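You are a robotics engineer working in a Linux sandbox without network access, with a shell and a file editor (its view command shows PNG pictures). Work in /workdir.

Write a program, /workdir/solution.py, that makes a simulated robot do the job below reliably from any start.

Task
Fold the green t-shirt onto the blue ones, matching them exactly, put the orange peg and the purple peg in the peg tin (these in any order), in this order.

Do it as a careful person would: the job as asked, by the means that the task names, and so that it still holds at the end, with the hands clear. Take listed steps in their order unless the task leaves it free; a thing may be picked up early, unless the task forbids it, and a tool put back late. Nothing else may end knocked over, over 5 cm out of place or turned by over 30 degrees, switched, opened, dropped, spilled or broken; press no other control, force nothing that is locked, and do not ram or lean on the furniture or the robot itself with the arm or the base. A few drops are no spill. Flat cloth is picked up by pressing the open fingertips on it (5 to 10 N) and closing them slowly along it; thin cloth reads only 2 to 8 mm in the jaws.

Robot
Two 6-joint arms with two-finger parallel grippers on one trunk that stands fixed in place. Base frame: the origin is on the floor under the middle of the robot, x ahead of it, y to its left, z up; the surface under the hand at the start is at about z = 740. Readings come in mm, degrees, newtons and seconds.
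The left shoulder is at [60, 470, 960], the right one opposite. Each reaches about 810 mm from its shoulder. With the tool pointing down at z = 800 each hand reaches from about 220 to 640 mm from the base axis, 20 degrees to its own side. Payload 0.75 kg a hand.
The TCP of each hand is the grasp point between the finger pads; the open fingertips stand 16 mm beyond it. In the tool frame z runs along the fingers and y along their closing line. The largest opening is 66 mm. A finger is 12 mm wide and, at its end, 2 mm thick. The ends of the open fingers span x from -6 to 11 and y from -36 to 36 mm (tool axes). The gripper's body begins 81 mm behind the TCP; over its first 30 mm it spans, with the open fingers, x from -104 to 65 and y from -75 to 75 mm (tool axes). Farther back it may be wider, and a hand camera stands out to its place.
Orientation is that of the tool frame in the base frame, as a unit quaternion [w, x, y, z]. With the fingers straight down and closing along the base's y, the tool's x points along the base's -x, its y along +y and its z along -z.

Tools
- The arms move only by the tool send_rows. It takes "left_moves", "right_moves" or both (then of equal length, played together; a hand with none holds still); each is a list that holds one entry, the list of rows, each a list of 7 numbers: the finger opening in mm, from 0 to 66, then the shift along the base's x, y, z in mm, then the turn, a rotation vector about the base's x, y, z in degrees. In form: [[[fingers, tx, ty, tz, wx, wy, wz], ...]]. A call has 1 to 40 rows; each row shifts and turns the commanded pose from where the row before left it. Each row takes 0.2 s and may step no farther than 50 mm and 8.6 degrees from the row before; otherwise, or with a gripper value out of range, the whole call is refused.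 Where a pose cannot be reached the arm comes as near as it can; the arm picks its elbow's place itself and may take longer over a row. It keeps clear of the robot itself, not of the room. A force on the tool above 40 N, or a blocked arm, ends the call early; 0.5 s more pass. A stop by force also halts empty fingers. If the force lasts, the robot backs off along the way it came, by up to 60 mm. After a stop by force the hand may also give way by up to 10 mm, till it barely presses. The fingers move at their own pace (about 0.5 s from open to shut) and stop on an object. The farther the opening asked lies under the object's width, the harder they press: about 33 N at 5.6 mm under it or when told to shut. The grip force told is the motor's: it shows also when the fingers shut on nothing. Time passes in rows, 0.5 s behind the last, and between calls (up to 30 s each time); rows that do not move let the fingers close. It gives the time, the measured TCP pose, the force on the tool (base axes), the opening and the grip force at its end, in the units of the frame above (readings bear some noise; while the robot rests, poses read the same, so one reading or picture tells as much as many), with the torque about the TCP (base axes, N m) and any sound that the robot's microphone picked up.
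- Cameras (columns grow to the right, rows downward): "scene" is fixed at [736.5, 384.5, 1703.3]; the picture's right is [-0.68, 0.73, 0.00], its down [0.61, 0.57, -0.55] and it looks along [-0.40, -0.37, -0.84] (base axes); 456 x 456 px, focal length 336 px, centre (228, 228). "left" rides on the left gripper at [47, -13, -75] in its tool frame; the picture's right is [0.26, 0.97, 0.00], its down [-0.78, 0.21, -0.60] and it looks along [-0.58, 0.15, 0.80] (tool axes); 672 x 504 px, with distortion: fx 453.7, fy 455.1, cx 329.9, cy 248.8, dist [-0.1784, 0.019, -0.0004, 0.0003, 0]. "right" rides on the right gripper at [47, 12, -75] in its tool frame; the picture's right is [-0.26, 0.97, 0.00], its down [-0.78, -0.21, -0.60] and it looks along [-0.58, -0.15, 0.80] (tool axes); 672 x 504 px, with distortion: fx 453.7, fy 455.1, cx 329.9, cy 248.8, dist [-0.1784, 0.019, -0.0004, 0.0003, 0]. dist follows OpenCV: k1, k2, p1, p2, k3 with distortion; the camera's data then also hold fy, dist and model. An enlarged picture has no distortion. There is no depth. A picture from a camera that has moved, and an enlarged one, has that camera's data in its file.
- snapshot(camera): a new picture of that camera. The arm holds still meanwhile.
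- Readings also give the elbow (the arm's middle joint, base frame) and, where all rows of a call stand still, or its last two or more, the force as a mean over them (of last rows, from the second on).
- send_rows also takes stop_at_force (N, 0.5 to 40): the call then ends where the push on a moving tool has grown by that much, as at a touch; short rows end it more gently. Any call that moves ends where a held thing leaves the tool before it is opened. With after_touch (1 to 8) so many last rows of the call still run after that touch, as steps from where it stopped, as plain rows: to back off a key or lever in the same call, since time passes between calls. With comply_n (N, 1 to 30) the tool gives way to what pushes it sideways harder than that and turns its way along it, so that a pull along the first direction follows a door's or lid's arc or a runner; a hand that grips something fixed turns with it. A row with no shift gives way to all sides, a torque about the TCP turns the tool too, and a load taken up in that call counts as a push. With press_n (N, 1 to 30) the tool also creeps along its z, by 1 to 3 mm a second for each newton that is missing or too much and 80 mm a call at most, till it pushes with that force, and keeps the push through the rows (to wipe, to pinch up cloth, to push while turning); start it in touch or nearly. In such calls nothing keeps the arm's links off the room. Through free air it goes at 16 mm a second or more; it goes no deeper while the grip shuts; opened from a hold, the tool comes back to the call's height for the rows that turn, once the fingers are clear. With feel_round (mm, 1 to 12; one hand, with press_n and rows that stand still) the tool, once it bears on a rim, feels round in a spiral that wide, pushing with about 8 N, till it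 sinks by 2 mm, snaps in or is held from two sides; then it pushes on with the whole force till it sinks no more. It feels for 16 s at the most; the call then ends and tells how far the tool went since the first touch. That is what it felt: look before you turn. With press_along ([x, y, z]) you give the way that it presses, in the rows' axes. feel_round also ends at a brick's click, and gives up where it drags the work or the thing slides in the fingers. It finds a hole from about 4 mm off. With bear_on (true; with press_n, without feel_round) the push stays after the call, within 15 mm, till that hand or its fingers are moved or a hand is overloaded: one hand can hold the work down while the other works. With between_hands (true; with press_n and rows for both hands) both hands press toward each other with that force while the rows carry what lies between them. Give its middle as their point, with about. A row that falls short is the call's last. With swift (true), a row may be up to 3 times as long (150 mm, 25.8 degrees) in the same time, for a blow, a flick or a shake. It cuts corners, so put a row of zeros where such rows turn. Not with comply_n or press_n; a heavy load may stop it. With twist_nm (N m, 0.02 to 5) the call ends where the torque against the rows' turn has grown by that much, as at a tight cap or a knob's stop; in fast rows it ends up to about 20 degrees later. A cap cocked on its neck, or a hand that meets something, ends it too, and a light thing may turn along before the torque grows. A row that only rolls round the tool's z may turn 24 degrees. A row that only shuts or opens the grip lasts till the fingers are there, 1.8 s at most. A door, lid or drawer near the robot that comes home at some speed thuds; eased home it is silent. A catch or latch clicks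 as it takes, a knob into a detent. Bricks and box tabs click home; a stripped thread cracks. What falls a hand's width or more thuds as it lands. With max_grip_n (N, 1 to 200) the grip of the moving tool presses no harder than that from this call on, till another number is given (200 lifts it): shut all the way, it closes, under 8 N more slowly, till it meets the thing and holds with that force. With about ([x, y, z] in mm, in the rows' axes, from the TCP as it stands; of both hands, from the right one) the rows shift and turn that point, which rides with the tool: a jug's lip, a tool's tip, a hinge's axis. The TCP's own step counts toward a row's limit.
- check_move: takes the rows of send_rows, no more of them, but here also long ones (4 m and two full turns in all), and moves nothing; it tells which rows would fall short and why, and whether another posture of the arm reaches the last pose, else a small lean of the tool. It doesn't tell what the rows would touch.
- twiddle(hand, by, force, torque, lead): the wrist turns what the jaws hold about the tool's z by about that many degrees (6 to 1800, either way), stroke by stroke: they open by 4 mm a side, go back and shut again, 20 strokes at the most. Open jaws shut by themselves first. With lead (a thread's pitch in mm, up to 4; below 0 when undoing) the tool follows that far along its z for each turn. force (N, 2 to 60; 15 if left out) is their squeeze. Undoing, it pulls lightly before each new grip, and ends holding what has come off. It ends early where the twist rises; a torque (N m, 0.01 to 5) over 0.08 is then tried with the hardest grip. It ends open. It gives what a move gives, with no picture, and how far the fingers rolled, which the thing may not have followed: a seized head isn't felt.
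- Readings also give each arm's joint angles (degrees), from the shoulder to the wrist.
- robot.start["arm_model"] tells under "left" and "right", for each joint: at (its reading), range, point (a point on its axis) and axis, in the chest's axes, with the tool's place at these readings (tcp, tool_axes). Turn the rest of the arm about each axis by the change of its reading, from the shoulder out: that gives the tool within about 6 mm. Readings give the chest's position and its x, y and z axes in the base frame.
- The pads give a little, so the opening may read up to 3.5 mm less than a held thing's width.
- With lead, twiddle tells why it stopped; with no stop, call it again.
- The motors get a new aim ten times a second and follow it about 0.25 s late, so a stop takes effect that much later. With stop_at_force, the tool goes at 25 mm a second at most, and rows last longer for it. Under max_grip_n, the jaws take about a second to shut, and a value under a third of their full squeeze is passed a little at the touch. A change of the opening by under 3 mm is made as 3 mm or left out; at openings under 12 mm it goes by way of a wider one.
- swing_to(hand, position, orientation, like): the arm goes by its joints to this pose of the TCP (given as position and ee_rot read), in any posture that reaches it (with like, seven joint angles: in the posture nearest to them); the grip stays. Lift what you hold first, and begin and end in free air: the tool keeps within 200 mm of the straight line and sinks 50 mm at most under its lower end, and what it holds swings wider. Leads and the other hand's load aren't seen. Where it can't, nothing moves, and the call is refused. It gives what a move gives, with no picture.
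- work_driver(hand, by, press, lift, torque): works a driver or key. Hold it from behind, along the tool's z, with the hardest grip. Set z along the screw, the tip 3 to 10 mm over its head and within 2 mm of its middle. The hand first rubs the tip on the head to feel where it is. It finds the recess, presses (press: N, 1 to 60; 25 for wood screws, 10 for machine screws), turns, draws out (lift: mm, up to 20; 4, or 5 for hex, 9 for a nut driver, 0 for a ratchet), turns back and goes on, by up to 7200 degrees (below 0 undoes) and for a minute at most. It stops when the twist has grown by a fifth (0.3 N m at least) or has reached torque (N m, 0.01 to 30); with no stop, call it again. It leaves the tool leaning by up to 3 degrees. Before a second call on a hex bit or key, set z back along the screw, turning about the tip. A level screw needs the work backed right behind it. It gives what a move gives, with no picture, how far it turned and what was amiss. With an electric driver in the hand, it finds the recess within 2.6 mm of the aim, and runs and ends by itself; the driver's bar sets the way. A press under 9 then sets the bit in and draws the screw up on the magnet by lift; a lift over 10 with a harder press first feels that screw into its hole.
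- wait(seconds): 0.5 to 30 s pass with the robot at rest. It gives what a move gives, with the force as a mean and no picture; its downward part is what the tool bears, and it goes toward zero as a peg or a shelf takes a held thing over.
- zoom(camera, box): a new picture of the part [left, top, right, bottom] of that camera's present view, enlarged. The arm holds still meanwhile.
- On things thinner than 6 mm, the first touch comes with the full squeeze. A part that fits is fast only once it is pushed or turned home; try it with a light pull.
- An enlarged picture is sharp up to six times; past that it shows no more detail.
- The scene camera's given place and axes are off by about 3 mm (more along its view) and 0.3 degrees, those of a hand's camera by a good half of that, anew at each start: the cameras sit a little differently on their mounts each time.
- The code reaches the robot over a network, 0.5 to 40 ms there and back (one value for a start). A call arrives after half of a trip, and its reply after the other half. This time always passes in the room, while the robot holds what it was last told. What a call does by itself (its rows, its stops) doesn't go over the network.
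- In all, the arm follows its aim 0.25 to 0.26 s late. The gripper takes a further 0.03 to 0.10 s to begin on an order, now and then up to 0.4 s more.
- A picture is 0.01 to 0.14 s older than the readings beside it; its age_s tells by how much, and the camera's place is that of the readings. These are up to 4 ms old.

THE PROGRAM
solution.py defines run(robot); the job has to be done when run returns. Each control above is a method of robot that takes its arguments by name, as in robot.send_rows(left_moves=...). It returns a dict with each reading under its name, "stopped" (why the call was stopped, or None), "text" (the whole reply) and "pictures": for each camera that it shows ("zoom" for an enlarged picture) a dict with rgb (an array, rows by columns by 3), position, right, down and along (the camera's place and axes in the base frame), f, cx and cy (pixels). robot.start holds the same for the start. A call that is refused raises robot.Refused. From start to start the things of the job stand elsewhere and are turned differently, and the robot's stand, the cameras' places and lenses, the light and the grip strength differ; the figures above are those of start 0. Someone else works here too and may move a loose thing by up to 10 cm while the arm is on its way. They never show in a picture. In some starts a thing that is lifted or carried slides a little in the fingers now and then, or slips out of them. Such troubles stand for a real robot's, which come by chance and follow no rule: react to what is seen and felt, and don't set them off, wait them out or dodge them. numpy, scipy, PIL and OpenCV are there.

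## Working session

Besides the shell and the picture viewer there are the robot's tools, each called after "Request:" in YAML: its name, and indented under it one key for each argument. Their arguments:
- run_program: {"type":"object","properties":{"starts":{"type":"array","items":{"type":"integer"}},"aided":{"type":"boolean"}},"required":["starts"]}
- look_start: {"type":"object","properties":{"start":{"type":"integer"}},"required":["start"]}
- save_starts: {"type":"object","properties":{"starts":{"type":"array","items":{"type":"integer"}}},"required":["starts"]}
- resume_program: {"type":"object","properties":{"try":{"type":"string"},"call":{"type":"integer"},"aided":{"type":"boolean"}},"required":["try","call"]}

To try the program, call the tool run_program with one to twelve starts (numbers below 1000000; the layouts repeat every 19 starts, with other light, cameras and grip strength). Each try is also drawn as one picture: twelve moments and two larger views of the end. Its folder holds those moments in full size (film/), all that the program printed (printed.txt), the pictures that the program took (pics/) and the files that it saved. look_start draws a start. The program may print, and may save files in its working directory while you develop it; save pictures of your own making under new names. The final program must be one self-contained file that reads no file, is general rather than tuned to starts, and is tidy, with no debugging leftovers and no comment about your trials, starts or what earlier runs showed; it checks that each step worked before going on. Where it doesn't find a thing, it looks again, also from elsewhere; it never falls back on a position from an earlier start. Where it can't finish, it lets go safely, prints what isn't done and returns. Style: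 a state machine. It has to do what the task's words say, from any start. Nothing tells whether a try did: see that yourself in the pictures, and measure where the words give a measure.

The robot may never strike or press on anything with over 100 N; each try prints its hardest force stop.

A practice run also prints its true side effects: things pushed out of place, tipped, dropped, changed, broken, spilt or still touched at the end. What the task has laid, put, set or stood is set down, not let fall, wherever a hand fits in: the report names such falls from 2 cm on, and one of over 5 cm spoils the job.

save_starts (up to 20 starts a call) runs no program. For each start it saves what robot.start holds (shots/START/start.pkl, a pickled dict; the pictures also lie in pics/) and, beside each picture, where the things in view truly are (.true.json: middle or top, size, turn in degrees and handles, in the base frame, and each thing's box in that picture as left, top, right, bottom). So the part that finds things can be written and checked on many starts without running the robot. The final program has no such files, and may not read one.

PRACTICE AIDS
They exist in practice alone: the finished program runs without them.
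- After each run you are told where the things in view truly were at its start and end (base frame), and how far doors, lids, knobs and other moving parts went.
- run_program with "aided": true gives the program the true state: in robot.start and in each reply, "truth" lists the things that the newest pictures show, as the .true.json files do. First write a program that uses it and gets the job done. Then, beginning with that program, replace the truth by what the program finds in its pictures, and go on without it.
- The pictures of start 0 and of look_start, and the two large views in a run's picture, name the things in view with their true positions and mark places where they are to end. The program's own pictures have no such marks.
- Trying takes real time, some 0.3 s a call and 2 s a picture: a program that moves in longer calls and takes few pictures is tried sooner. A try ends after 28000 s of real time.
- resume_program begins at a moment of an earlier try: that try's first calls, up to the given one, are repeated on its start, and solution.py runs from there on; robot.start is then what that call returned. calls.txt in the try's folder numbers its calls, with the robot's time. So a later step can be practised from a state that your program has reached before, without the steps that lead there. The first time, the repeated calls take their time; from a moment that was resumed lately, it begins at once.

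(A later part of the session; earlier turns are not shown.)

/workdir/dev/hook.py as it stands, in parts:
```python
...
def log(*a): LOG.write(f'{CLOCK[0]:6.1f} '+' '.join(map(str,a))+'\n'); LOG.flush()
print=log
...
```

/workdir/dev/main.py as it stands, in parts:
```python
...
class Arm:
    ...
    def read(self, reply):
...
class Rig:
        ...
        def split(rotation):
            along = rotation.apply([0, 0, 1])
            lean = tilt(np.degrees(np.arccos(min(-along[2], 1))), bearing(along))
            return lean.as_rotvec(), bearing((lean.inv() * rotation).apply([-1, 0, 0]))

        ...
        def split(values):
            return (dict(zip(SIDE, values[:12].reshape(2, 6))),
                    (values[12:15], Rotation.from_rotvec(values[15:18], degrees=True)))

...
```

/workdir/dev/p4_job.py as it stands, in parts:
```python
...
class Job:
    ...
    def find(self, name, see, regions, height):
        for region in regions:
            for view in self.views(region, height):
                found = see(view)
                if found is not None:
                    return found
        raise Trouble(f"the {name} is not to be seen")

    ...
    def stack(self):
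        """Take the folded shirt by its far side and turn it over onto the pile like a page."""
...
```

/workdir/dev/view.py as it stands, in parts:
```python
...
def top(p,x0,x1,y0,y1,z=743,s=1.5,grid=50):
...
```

Request:
run_program:
  starts: [532,533,534,537,538,540,542,544,545,547,549,550]
  aided: true

```text
start 532: the program ran to its end; ended at 210 s after 113 calls; force stops 0; side effects: none; picture: runs/044_start532/film.png
truly, at the start (base frame, mm): green t-shirt middle [413.0, -20.0, 742.0], its own corners (two of the hem, then the upper outer ends) [[182.0, -187.0, 742.0], [182.0, 146.0, 742.0], [528.0, 232.0, 743.0], [528.0, -272.0, 743.0]], the middle of its top edge [616.0, -20.0, 742.0], 100% lying open; orange peg middle [314.0, 396.0, 748.0], turned 149.0 degrees; wash tin top [575.0, -424.0, 744.0], turned -77.0 degrees; purple peg middle [386.0, 224.0, 748.0], turned -138.0 degrees; peg tin middle [575.0, -424.0, 762.0], turned -77.0 degrees; folded blue t-shirt middle [295.0, -439.0, 771.0], turned -93.0 degrees; potted basil middle [797.0, -710.0, 822.0], turned -90.0 degrees
truly, at the end (base frame, mm): green t-shirt middle [293.0, -433.0, 794.0], its own corners (two of the hem, then the upper outer ends) [[393.0, -387.0, 787.0], [376.0, -489.0, 787.0], [333.0, -387.0, 786.0], [311.0, -452.0, 790.0]], the middle of its top edge [395.0, -447.0, 789.0], 26% lying open; orange peg middle [314.0, 396.0, 748.0], turned 149.0 degrees; purple peg middle [386.0, 224.0, 748.0], turned -138.0 degrees; folded blue t-shirt middle [295.0, -439.0, 771.0], turned -93.0 degrees; folded blue t-shirt middle [293.0, -439.0, 750.0], turned -96.0 degrees

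start 533: the program ran to its end; ended at 308 s after 161 calls; force stops 0; side effects: none; picture: runs/044_start533/film.png
truly, at the start (base frame, mm): green t-shirt middle [424.0, -20.0, 742.0], its own corners (two of the hem, then the upper outer ends) [[193.0, -187.0, 742.0], [193.0, 146.0, 742.0], [539.0, 232.0, 743.0], [538.0, -272.0, 743.0]], the middle of its top edge [627.0, -20.0, 742.0], 100% lying open; orange peg middle [333.0, 308.0, 748.0], turned -90.0 degrees; wash tin top [569.0, -369.0, 744.0], turned -101.0 degrees; purple peg middle [605.0, 288.0, 748.0], turned -101.0 degrees; folded blue t-shirt middle [307.0, -436.0, 771.0], turned -89.0 degrees; folded blue t-shirt middle [305.0, -433.0, 750.0], turned -91.0 degrees; peg tin middle [569.0, -369.0, 762.0], turned -101.0 degrees
truly, at the end (base frame, mm): green t-shirt middle [308.0, -442.0, 793.0], its own corners (two of the hem, then the upper outer ends) [[399.0, -389.0, 787.0], [395.0, -507.0, 787.0], [336.0, -379.0, 793.0], [339.0, -450.0, 790.0]], the middle of its top edge [409.0, -410.0, 790.0], 28% lying open; orange peg middle [333.0, 308.0, 748.0], turned -90.0 degrees; wash tin top [569.0, -369.0, 744.0], turned -101.0 degrees; purple peg middle [568.0, 427.0, 748.0], turned -101.0 degrees; folded blue t-shirt middle [308.0, -438.0, 771.0], turned -89.0 degrees; folded blue t-shirt middle [305.0, -433.0, 750.0], turned -91.0 degrees

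start 534: the program ran to its end; ended at 267 s after 143 calls; force stops 0; side effects: none; picture: runs/044_start534/film.png
truly, at the start (base frame, mm): green t-shirt middle [413.0, -20.0, 742.0], its own corners (two of the hem, then the upper outer ends) [[181.0, -187.0, 742.0], [182.0, 146.0, 742.0], [528.0, 232.0, 743.0], [528.0, -273.0, 743.0]], the middle of its top edge [616.0, -20.0, 742.0], 100% lying open; orange peg middle [288.0, 395.0, 748.0], turned 141.0 degrees; wash tin top [592.0, -334.0, 744.0], turned -86.0 degrees; purple peg middle [367.0, 299.0, 748.0], turned -8.0 degrees; folded blue t-shirt middle [295.0, -422.0, 771.0], turned -92.0 degrees; folded blue t-shirt middle [294.0, -421.0, 750.0], turned -95.0 degrees; peg tin middle [592.0, -334.0, 762.0], turned -86.0 degrees
truly, at the end (base frame, mm): green t-shirt middle [303.0, -425.0, 793.0], its own corners (two of the hem, then the upper outer ends) [[408.0, -349.0, 783.0], [397.0, -471.0, 795.0], [338.0, -383.0, 787.0], [320.0, -438.0, 790.0]], the middle of its top edge [403.0, -424.0, 792.0], 28% lying open; orange peg middle [288.0, 395.0, 748.0], turned 141.0 degrees; wash tin top [592.0, -334.0, 744.0], turned -86.0 degrees; purple peg middle [367.0, 299.0, 748.0], turned -8.0 degrees; folded blue t-shirt middle [295.0, -422.0, 771.0], turned -92.0 degrees; folded blue t-shirt middle [294.0, -421.0, 750.0], turned -95.0 degrees

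start 537: the program ran to its end; ended at 294 s after 159 calls; force stops 0; side effects: none; picture: runs/044_start537/film.png
truly, at the start (base frame, mm): green t-shirt middle [413.0, -120.0, 742.0], its own corners (two of the hem, then the upper outer ends) [[181.0, -287.0, 742.0], [182.0, 46.0, 742.0], [528.0, 132.0, 743.0], [528.0, -373.0, 743.0]], the middle of its top edge [616.0, -120.0, 742.0], 100% lying open; orange peg middle [336.0, 382.0, 748.0], turned -137.0 degrees; wash tin top [509.0, -520.0, 744.0], turned -89.0 degrees; purple peg middle [229.0, 132.0, 748.0], turned -179.0 degrees
truly, at the end (base frame, mm): green t-shirt middle [305.0, -532.0, 794.0], its own corners (two of the hem, then the upper outer ends) [[410.0, -493.0, 788.0], [368.0, -616.0, 787.0], [341.0, -485.0, 795.0], [329.0, -542.0, 794.0]], the middle of its top edge [415.0, -544.0, 787.0], 28% lying open; orange peg middle [336.0, 382.0, 748.0], turned -137.0 degrees; wash tin top [509.0, -520.0, 744.0], turned -89.0 degrees; purple peg middle [288.0, 247.0, 748.0], turned -177.0 degrees; folded blue t-shirt middle [299.0, -535.0, 771.0], turned -96.0 degrees; folded blue t-shirt middle [297.0, -537.0, 750.0], turned -98.0 degrees; peg tin middle [509.0, -520.0, 762.0], turned -89.0 degrees

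start 538: the program ran to its end; ended at 332 s after 184 calls; force stops 0; side effects: none; picture: runs/044_start538/film.png
truly, at the start (base frame, mm): green t-shirt middle [463.0, -120.0, 742.0], its own corners (two of the hem, then the upper outer ends) [[231.0, -287.0, 742.0], [232.0, 46.0, 742.0], [578.0, 132.0, 743.0], [578.0, -373.0, 743.0]], the middle of its top edge [666.0, -120.0, 742.0], 100% lying open; orange peg middle [288.0, 130.0, 748.0], turned 6.0 degrees; wash tin top [663.0, -448.0, 744.0], turned -58.0 degrees; purple peg middle [430.0, 161.0, 748.0], turned -80.0 degrees; folded blue t-shirt middle [345.0, -565.0, 771.0], turned -92.0 degrees; folded blue t-shirt middle [344.0, -564.0, 750.0], turned -94.0 degrees; peg tin middle [663.0, -448.0, 762.0], turned -58.0 degrees
truly, at the end (base frame, mm): green t-shirt middle [342.0, -568.0, 793.0], its own corners (two of the hem, then the upper outer ends) [[451.0, -520.0, 792.0], [432.0, -614.0, 790.0], [374.0, -512.0, 790.0], [356.0, -570.0, 792.0]], the middle of its top edge [442.0, -562.0, 788.0], 27% lying open; orange peg middle [299.0, 248.0, 748.0], turned 6.0 degrees; wash tin top [663.0, -448.0, 744.0], turned -58.0 degrees; purple peg middle [416.0, 307.0, 748.0], turned -80.0 degrees; folded blue t-shirt middle [345.0, -565.0, 771.0], turned -92.0 degrees; folded blue t-shirt middle [344.0, -564.0, 750.0], turned -94.0 degrees

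start 540: the program ran to its end; ended at 298 s after 161 calls; force stops 0; side effects: none; picture: runs/044_start540/film.png
truly, at the start (base frame, mm): green t-shirt middle [413.0, -20.0, 742.0], its own corners (two of the hem, then the upper outer ends) [[181.0, -187.0, 742.0], [182.0, 146.0, 742.0], [528.0, 232.0, 743.0], [528.0, -273.0, 743.0]], the middle of its top edge [616.0, -20.0, 742.0], 100% lying open; orange peg middle [311.0, 220.0, 748.0], turned 22.0 degrees; wash tin top [560.0, -358.0, 744.0], turned -89.0 degrees; purple peg middle [409.0, 325.0, 748.0], turned -80.0 degrees; folded blue t-shirt middle [304.0, -436.0, 771.0], turned -93.0 degrees; folded blue t-shirt middle [303.0, -436.0, 750.0], turned -96.0 degrees; peg tin middle [560.0, -358.0, 762.0], turned -89.0 degrees
truly, at the end (base frame, mm): green t-shirt middle [302.0, -451.0, 793.0], its own corners (two of the hem, then the upper outer ends) [[405.0, -401.0, 788.0], [389.0, -539.0, 794.0], [337.0, -402.0, 787.0], [340.0, -452.0, 790.0]], the middle of its top edge [406.0, -449.0, 789.0], 27% lying open; orange peg middle [297.0, 395.0, 748.0], turned 22.0 degrees; wash tin top [560.0, -358.0, 744.0], turned -89.0 degrees; purple peg middle [409.0, 325.0, 748.0], turned -80.0 degrees; folded blue t-shirt middle [304.0, -436.0, 771.0], turned -93.0 degrees; folded blue t-shirt middle [303.0, -436.0, 750.0], turned -96.0 degrees

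start 542: the program ran to its end; ended at 210 s after 107 calls; force stops 0; side effects: none; picture: runs/044_start542/film.png
truly, at the start (base frame, mm): green t-shirt middle [440.0, -49.0, 742.0], its own corners (two of the hem, then the upper outer ends) [[204.0, -209.0, 742.0], [214.0, 124.0, 742.0], [562.0, 199.0, 743.0], [547.0, -305.0, 743.0]], the middle of its top edge [643.0, -55.0, 742.0], 100% lying open; orange peg middle [319.0, 309.0, 748.0], turned 98.0 degrees; wash tin top [670.0, -386.0, 744.0], turned -96.0 degrees; purple peg middle [525.0, 334.0, 748.0], turned -103.0 degrees
truly, at the end (base frame, mm): green t-shirt middle [347.0, -486.0, 795.0], its own corners (two of the hem, then the upper outer ends) [[457.0, -389.0, 795.0], [449.0, -534.0, 793.0], [384.0, -438.0, 786.0], [362.0, -507.0, 798.0]], the middle of its top edge [446.0, -484.0, 796.0], 28% lying open; orange peg middle [319.0, 309.0, 748.0], turned 98.0 degrees; wash tin top [670.0, -386.0, 744.0], turned -96.0 degrees; purple peg middle [525.0, 334.0, 748.0], turned -103.0 degrees; folded blue t-shirt middle [346.0, -473.0, 771.0], turned -88.0 degrees; folded blue t-shirt middle [345.0, -470.0, 750.0], turned -91.0 degrees

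start 544: the program ran to its end; ended at 262 s after 150 calls; force stops 0; side effects: none; picture: runs/044_start544/film.png
truly, at the start (base frame, mm): green t-shirt middle [413.0, -20.0, 742.0], its own corners (two of the hem, then the upper outer ends) [[182.0, -187.0, 742.0], [182.0, 146.0, 742.0], [528.0, 232.0, 743.0], [528.0, -272.0, 743.0]], the middle of its top edge [616.0, -20.0, 742.0], 100% lying open; orange peg middle [284.0, 188.0, 748.0], turned 148.0 degrees; wash tin top [559.0, -361.0, 744.0], turned -90.0 degrees; purple peg middle [538.0, 329.0, 748.0], turned 50.0 degrees; peg tin middle [559.0, -361.0, 762.0], turned -90.0 degrees; folded blue t-shirt middle [295.0, -390.0, 771.0], turned -89.0 degrees; folded blue t-shirt middle [293.0, -387.0, 750.0], turned -92.0 degrees; potted basil middle [797.0, -710.0, 822.0], turned -90.0 degrees
truly, at the end (base frame, mm): green t-shirt middle [305.0, -390.0, 794.0], its own corners (two of the hem, then the upper outer ends) [[382.0, -331.0, 788.0], [376.0, -454.0, 787.0], [347.0, -354.0, 786.0], [343.0, -402.0, 790.0]], the middle of its top edge [414.0, -387.0, 771.0], 29% lying open; orange peg middle [311.0, 300.0, 748.0], turned 148.0 degrees; purple peg middle [483.0, 366.0, 748.0], turned 47.0 degrees; folded blue t-shirt middle [295.0, -390.0, 771.0], turned -89.0 degrees; folded blue t-shirt middle [293.0, -387.0, 750.0], turned -92.0 degrees

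start 545: the program ran to its end; ended at 330 s after 187 calls; force stops 0; side effects: none; picture: runs/044_start545/film.png
truly, at the start (base frame, mm): green t-shirt middle [485.0, -169.0, 742.0], its own corners (two of the hem, then the upper outer ends) [[250.0, -330.0, 742.0], [257.0, 3.0, 742.0], [606.0, 81.0, 743.0], [594.0, -424.0, 743.0]], the middle of its top edge [688.0, -174.0, 742.0], 100% lying open; orange peg middle [401.0, 99.0, 748.0], turned 128.0 degrees; wash tin top [652.0, -477.0, 744.0], turned -83.0 degrees; purple peg middle [359.0, 218.0, 748.0], turned -62.0 degrees; folded blue t-shirt middle [358.0, -564.0, 771.0], turned -89.0 degrees; folded blue t-shirt middle [357.0, -561.0, 750.0], turned -91.0 degrees; peg tin middle [652.0, -477.0, 762.0], turned -83.0 degrees
truly, at the end (base frame, mm): green t-shirt middle [359.0, -581.0, 792.0], its own corners (two of the hem, then the upper outer ends) [[465.0, -502.0, 790.0], [440.0, -665.0, 769.0], [397.0, -510.0, 795.0], [383.0, -597.0, 790.0]], the middle of its top edge [468.0, -571.0, 784.0], 27% lying open; orange peg middle [417.0, 335.0, 748.0], turned 128.0 degrees; wash tin top [652.0, -477.0, 744.0], turned -83.0 degrees; purple peg middle [299.0, 279.0, 748.0], turned -62.0 degrees; folded blue t-shirt middle [358.0, -564.0, 771.0], turned -89.0 degrees; folded blue t-shirt middle [357.0, -561.0, 750.0], turned -91.0 degrees

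start 547: the program ran to its end; ended at 226 s after 126 calls; force stops 0; side effects: none; picture: runs/044_start547/film.png
truly, at the start (base frame, mm): green t-shirt middle [413.0, -120.0, 742.0], its own corners (two of the hem, then the upper outer ends) [[181.0, -287.0, 742.0], [182.0, 46.0, 742.0], [528.0, 132.0, 743.0], [528.0, -373.0, 743.0]], the middle of its top edge [616.0, -120.0, 742.0], 100% lying open; orange peg middle [354.0, 138.0, 748.0], turned -2.0 degrees; wash tin top [532.0, -481.0, 744.0], turned -78.0 degrees; purple peg middle [423.0, 241.0, 748.0], turned -148.0 degrees; peg tin middle [532.0, -481.0, 762.0], turned -78.0 degrees; folded blue t-shirt middle [295.0, -513.0, 771.0], turned -93.0 degrees; folded blue t-shirt middle [293.0, -513.0, 750.0], turned -96.0 degrees
truly, at the end (base frame, mm): green t-shirt middle [306.0, -503.0, 794.0], its own corners (two of the hem, then the upper outer ends) [[414.0, -466.0, 786.0], [379.0, -572.0, 789.0], [340.0, -466.0, 786.0], [333.0, -520.0, 791.0]], the middle of its top edge [407.0, -497.0, 792.0], 27% lying open; orange peg middle [302.0, 277.0, 748.0], turned -1.0 degrees; wash tin top [532.0, -481.0, 744.0], turned -78.0 degrees; purple peg middle [423.0, 241.0, 748.0], turned -148.0 degrees; folded blue t-shirt middle [295.0, -513.0, 771.0], turned -93.0 degrees; folded blue t-shirt middle [293.0, -513.0, 750.0], turned -96.0 degrees; peg tin middle [532.0, -481.0, 762.0], turned -78.0 degrees

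start 549: the program ran to its end; ended at 282 s after 144 calls; force stops 0; side effects: none; picture: runs/044_start549/film.png
truly, at the start (base frame, mm): green t-shirt middle [480.0, -72.0, 742.0], its own corners (two of the hem, then the upper outer ends) [[240.0, -226.0, 742.0], [258.0, 107.0, 742.0], [604.0, 173.0, 743.0], [582.0, -329.0, 743.0]], the middle of its top edge [683.0, -82.0, 742.0], 100% lying open; orange peg middle [267.0, 279.0, 748.0], turned 96.0 degrees; wash tin top [620.0, -440.0, 744.0], turned -79.0 degrees; purple peg middle [433.0, 344.0, 748.0], turned 36.0 degrees; folded blue t-shirt middle [342.0, -511.0, 771.0], turned -93.0 degrees; folded blue t-shirt middle [341.0, -511.0, 750.0], turned -96.0 degrees
truly, at the end (base frame, mm): green t-shirt middle [340.0, -517.0, 794.0], its own corners (two of the hem, then the upper outer ends) [[444.0, -463.0, 787.0], [424.0, -588.0, 787.0], [367.0, -453.0, 797.0], [362.0, -526.0, 790.0]], the middle of its top edge [438.0, -511.0, 787.0], 27% lying open; wash tin top [620.0, -440.0, 744.0], turned -79.0 degrees; purple peg middle [433.0, 344.0, 748.0], turned 36.0 degrees; folded blue t-shirt middle [342.0, -511.0, 771.0], turned -93.0 degrees; folded blue t-shirt middle [341.0, -511.0, 750.0], turned -96.0 degrees

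start 550: the program ran to its end; ended at 317 s after 173 calls; force stops 0; side effects: none; picture: runs/044_start550/film.png
truly, at the start (base frame, mm): green t-shirt middle [413.0, -70.0, 742.0], its own corners (two of the hem, then the upper outer ends) [[181.0, -237.0, 742.0], [182.0, 96.0, 742.0], [528.0, 182.0, 743.0], [528.0, -323.0, 743.0]], the middle of its top edge [616.0, -70.0, 742.0], 100% lying open; orange peg middle [290.0, 143.0, 748.0], turned -10.0 degrees; wash tin top [564.0, -460.0, 744.0], turned -86.0 degrees; purple peg middle [454.0, 206.0, 748.0], turned 23.0 degrees; folded blue t-shirt middle [299.0, -485.0, 771.0], turned -90.0 degrees; peg tin middle [564.0, -460.0, 762.0], turned -86.0 degrees; folded blue t-shirt middle [283.0, -481.0, 750.0], turned -92.0 degrees
truly, at the end (base frame, mm): green t-shirt middle [302.0, -478.0, 793.0], its own corners (two of the hem, then the upper outer ends) [[412.0, -422.0, 787.0], [389.0, -556.0, 787.0], [331.0, -412.0, 791.0], [321.0, -481.0, 790.0]], the middle of its top edge [403.0, -473.0, 788.0], 28% lying open; orange peg middle [302.0, 248.0, 748.0], turned -10.0 degrees; wash tin top [564.0, -460.0, 744.0], turned -86.0 degrees; purple peg middle [421.0, 309.0, 748.0], turned 23.0 degrees; folded blue t-shirt middle [299.0, -484.0, 771.0], turned -90.0 degrees; folded blue t-shirt middle [283.0, -481.0, 750.0], turned -92.0 degrees
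```

```bash
cd /workdir; cat > dev/tidy.py <<'E'
import sys,glob,re,numpy as np
for d in sorted(glob.glob(f'/workdir/runs/{sys.argv[1]}_*'),key=lambda d:int(d.split('start')[1])):
    L=open(d+'/log.txt').read(); s=int(d.split('start')[1]); T=L[L.find('STATE STACK'):]
    w=[x for x in re.findall(r'pinch<stack.* w=([\d.]+)',T) if float(x)<15]; out=[]
    for l in T.split('\n'):
        if 'SEE end' in l:
            m=re.search(r'SEE end \[(.*?)\]',l)
            if m:
                e=[float(t) for t in m.group(1).split()]; top=re.search(r'top (\d+)',l)
                out.append('u%+.0f v%+.0f w%.0f'%((e[0]+e[2])/2,(e[1]+e[3])/2,e[3]-e[1])+(' z'+top.group(1)[1:] if top else ''))
        if 'SEE showing' in l: out.append('s%.0f'%float(l.split()[-1]))
        if 'STATE SMOOTH' in l: out.append('>S>')
        if 'STATE NUDGE' in l: out.append('>N>')
        if 'STOP' in l: out.append('STOP')
        if 'TROUBLE' in l and 'dev stop' not in l: out.append(l)
    x=re.findall(r'SEE extent .*? size \[(.*?)\]',L)
    print(s,s%19,*re.findall(r': (-?[\d.]+)',L.split('\n')[0]),'pk',x[-1].split()[1] if x else '','w',*w,'|',*out)
E
python3 dev/tidy.py 044; python3 dev/endm.py 044; python3 dev/seq.py 044 - 266x6 extent:-1 end:0 end:-1
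```

```text
532 0 44 34 pk 179. w 6.7 | u+6 v+8 w193 z23 s9 >S> u+4 v-8 w195 z20 s0 >N> u+4 v-0 w193 z19 s0
533 1 52 34 pk 181. w 8.8 | u+6 v+6 w195 z28 s13 >S> u+2 v-21 w196 z19 s5 >N> u+6 v-9 w212 z23 s25 >S> u+6 v-12 w208 z15 s15 >S> u+6 v-15 w206 z16 s9 >N> u+4 v-9 w214 z14 s23 >S> u+5 v-10 w215 z14 s17 >N> u+5 v-8 w216 z14 s27
534 2 50 28 pk 193. w 6.2 7.5 | u+6 v-11 w218 z27 s13 >S> u+4 v-16 w207 z16 s0 >N> u+10 v-8 w219 z18 s11 >S> u+8 v-14 w210 z16 s0 >N> u+11 v-7 w212 z16 s7
537 5 44 34 pk 181. w 8.2 | u+6 v-3 w202 z26 s18 >S> u+6 v-3 w202 z17 s17 >S> u+6 v-4 w200 z17 s16 >S> u+6 v-6 w198 z18 s14 >S> u+6 v-9 w196 z19 s11 >N> u+12 v-4 w201 z18 s17
538 6 52 34 pk 192. w 6.9 | u+4 v-10 w202 z20 s17 >S> u+3 v-10 w202 z19 s16 >S> u+2 v-10 w201 z19 s15 >S> u+2 v-11 w200 z19 s13 >S> u+2 v-12 w199 z18 s8 >N> u+2 v-11 w200 z18 s13 >N> u+2 v-11 w200 z18 s17 >N> u+2 v-10 w201 z21 s18
540 8 50 28 pk 182. w 7.7 | u+11 v-6 w197 z43 s20 >S> u+9 v-20 w191 z19 s0 >N> u+4 v-4 w197 z20 s12 >S> u+2 v-20 w193 z17 s0 >N> u+4 v-6 w199 z20 s13 >S> u+4 v-18 w190 z16 s0 >N> u+2 v-4 w200 z18 s14 >S> u+4 v-16 w197 z18 s7
542 10 44 34 pk 200. w 7.6 | u+8 v-3 w212 z28 s6 >S> u+6 v-7 w218 z20 s0
544 12 52 34 pk 183. w 8.0 | u+13 v+7 w198 z32 s8 >S> u+9 v-14 w202 z19 s0 >N> u+10 v+2 w205 z23 s6
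545 13 50 28 pk 179. w 9.7 | u+3 v-18 w199 z30 s16 >S> u+4 v-24 w187 z22 s7 >N> u+6 v-16 w198 z26 s19 >S> u+5 v-21 w188 z22 s5 >N> u+4 v-16 w198 z22 s14 >S> u+6 v-24 w188 z21 s0 >N> u+6 v-14 w194 z23 s9
547 15 44 34 pk 195. w 7.9 | u+17 v+7 w208 z27 s13 >S> u+16 v+6 w208 z27 s10
549 17 52 34 pk 171. w 8.9 | u+4 v-12 w193 z17 s16 >S> u+4 v-16 w191 z17 s10 >N> u+3 v-10 w198 z13 s18 >S> u+4 v-14 w193 z16 s11 >S> u+4 v-16 w193 z18 s7 >N> u+4 v-8 w197 z15 s16 >S> u+5 v-13 w196 z17 s10 >N> u+3 v-8 w201 z15 s16
550 18 50 28 pk 183. w 7.6 | u+12 v-16 w205 z31 s27 >S> u+12 v-16 w204 z17 s21 >S> u+12 v-18 w202 z17 s18 >S> u+12 v-18 w201 z16 s16 >S> u+14 v-20 w201 z16 s15 >N> u+12 v-12 w208 z18 s29 >N> u+9 v-6 w213 z19 s34
532 over n,r,f,l [-13  -3   9   8] size [225 194] yaw L,R,N,rect [ 0 -7 -6 -3] fill 0.78 nearx 190.61338536169092 dc [-2  6] top 819.0 pile err [ 7.  6. -0.]
533 over n,r,f,l [ 0 19 -1 10] size [228 218] yaw L,R,N,rect [13 -5  4  4] fill 0.86 nearx 192.76099617469458 dc [ 0 -4] top 814.0 pile err [-6.  3.  0.]
534 over n,r,f,l [-15  11   6  14] size [220 214] yaw L,R,N,rect [ 7 -3  2  2] fill 0.78 nearx 197.31260886597363 dc [ 8 -3] top 816.0 pile err [-1.  8.  1.]
537 over n,r,f,l [-7 10 14  4] size [236 203] yaw L,R,N,rect [ 3 -6 -7 -4] fill 0.87 nearx 185.72093963442546 dc [6 3] top 818.0 pile err [-1.  1.  0.]
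538 over n,r,f,l [-9 17 -5 -4] size [215 203] yaw L,R,N,rect [ 5 -3  1  1] fill 0.90 nearx 240.06011284767402 dc [-3 -3] top 821.0 pile err [-1.  0. -0.]
540 over n,r,f,l [-13  15  11  -4] size [226 200] yaw L,R,N,rect [ 4 -4  3  2] fill 0.91 nearx 205.37715939529778 dc [ -2 -15] top 818.0 pile err [8. 6. 1.]
542 over n,r,f,l [-18  21   7  11] size [218 221] yaw L,R,N,rect [11 -6 -1  0] fill 0.72 nearx 250.75355424339295 dc [  1 -13] top 820.0 pile err [5. 2. 0.]
544 over n,r,f,l [-15   5   6  12] size [220 206] yaw L,R,N,rect [ 6 -2 -1  0] fill 0.92 nearx 195.11827791883616 dc [10  0] top 823.0 pile err [-1.  2.  0.]
545 over n,r,f,l [-15  10   6  -4] size [220 195] yaw L,R,N,rect [ 8 -1 -3  1] fill 0.89 nearx 259.48581335714226 dc [  1 -17] top 823.0 pile err [3. 7. 1.]
547 over n,r,f,l [-11   2   0  18] size [218 209] yaw L,R,N,rect [ 5 -4 -2  2] fill 0.90 nearx 188.18955210887373 dc [11 10] top 827.0 pile err [-11.   3.  -1.]
549 over n,r,f,l [-8 14 -7 -2] size [214 202] yaw L,R,N,rect [10 -4 -2  0] fill 0.88 nearx 232.09330849881138 dc [-2 -6] top 815.0 pile err [-3. -0.  0.]
550 over n,r,f,l [-10  15   5  10] size [224 214] yaw L,R,N,rect [  4 -10  -4  -4] fill 0.88 nearx 194.1341684369653 dc [3 6] top 819.0 pile err [-3.  4.  0.]
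mean [-11.2  11.3   4.1   6.2   6.2  -4.6  -1.3   0.1] sd [4.5 6.7 6.  7.4 3.5 2.2 3.3 2.4]
```

View /workdir/pics/v.png

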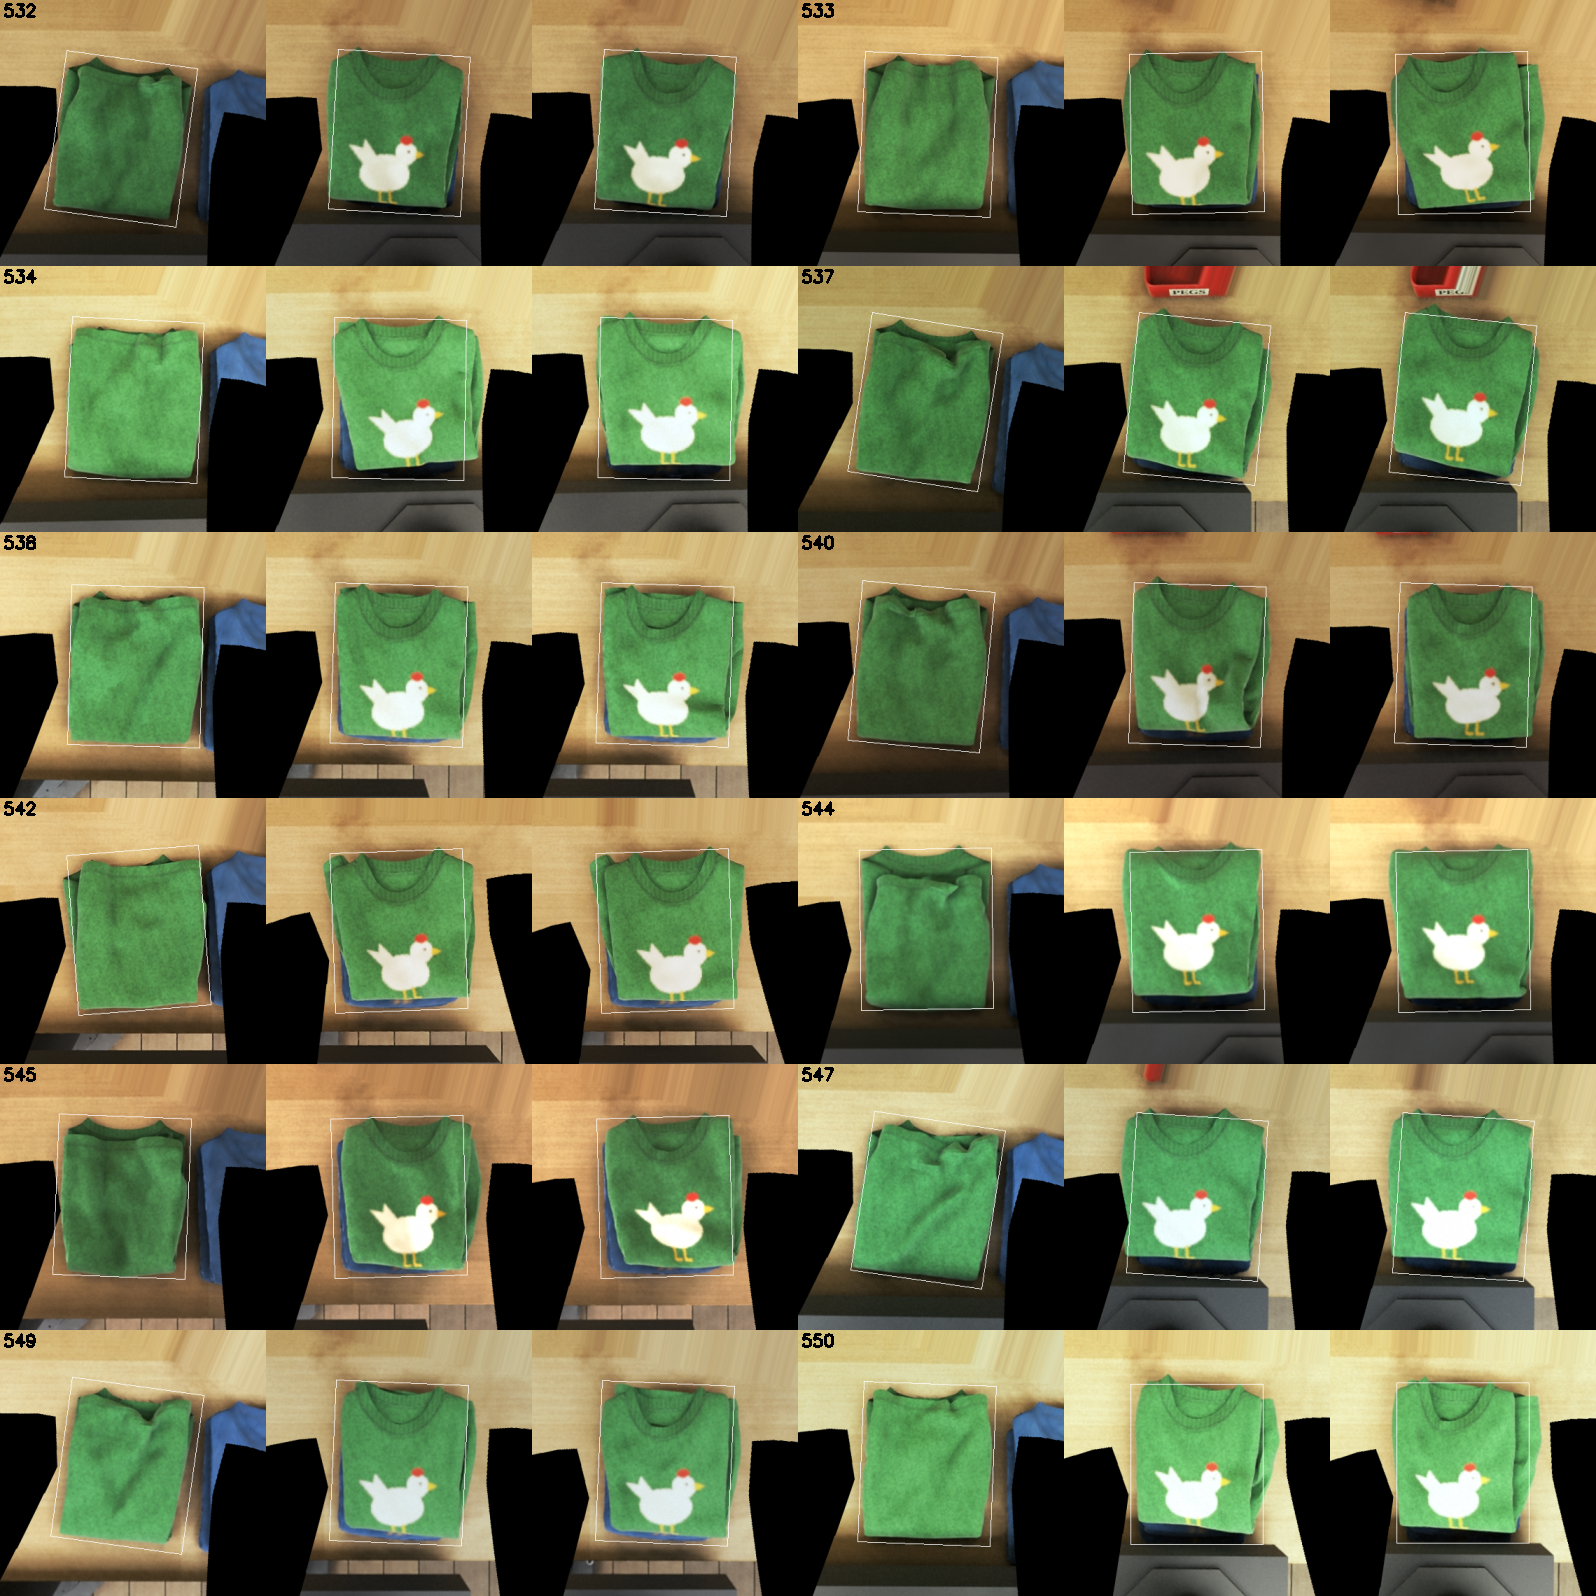

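```bash
cd /workdir; cat dev/mk.sh; cat dev/e.py; wc -l dev/p*.py
```

```text
cd /workdir; cat dev/p1_base.py dev/p2_see.py dev/p3_move.py dev/p4_job.py > dev/main.py; cat dev/main.py dev/hook.py dev/e.py > solution.py; python3 -m py_compile solution.py; date
def setup():
    STOP_AT.append('FETCH_PEG')
    k=[532,533,534,537,538,540,542,544,545,547,549,550].index(START)%3
    P.update(STACK_BITE=(44,52,50)[k],STACK_LEAN=(34,34,28)[k])
  100 dev/p1_base.py
  343 dev/p2_see.py
  328 dev/p3_move.py
  590 dev/p4_job.py
    6 dev/peek.py
   37 dev/probe.py
 1404 total
```

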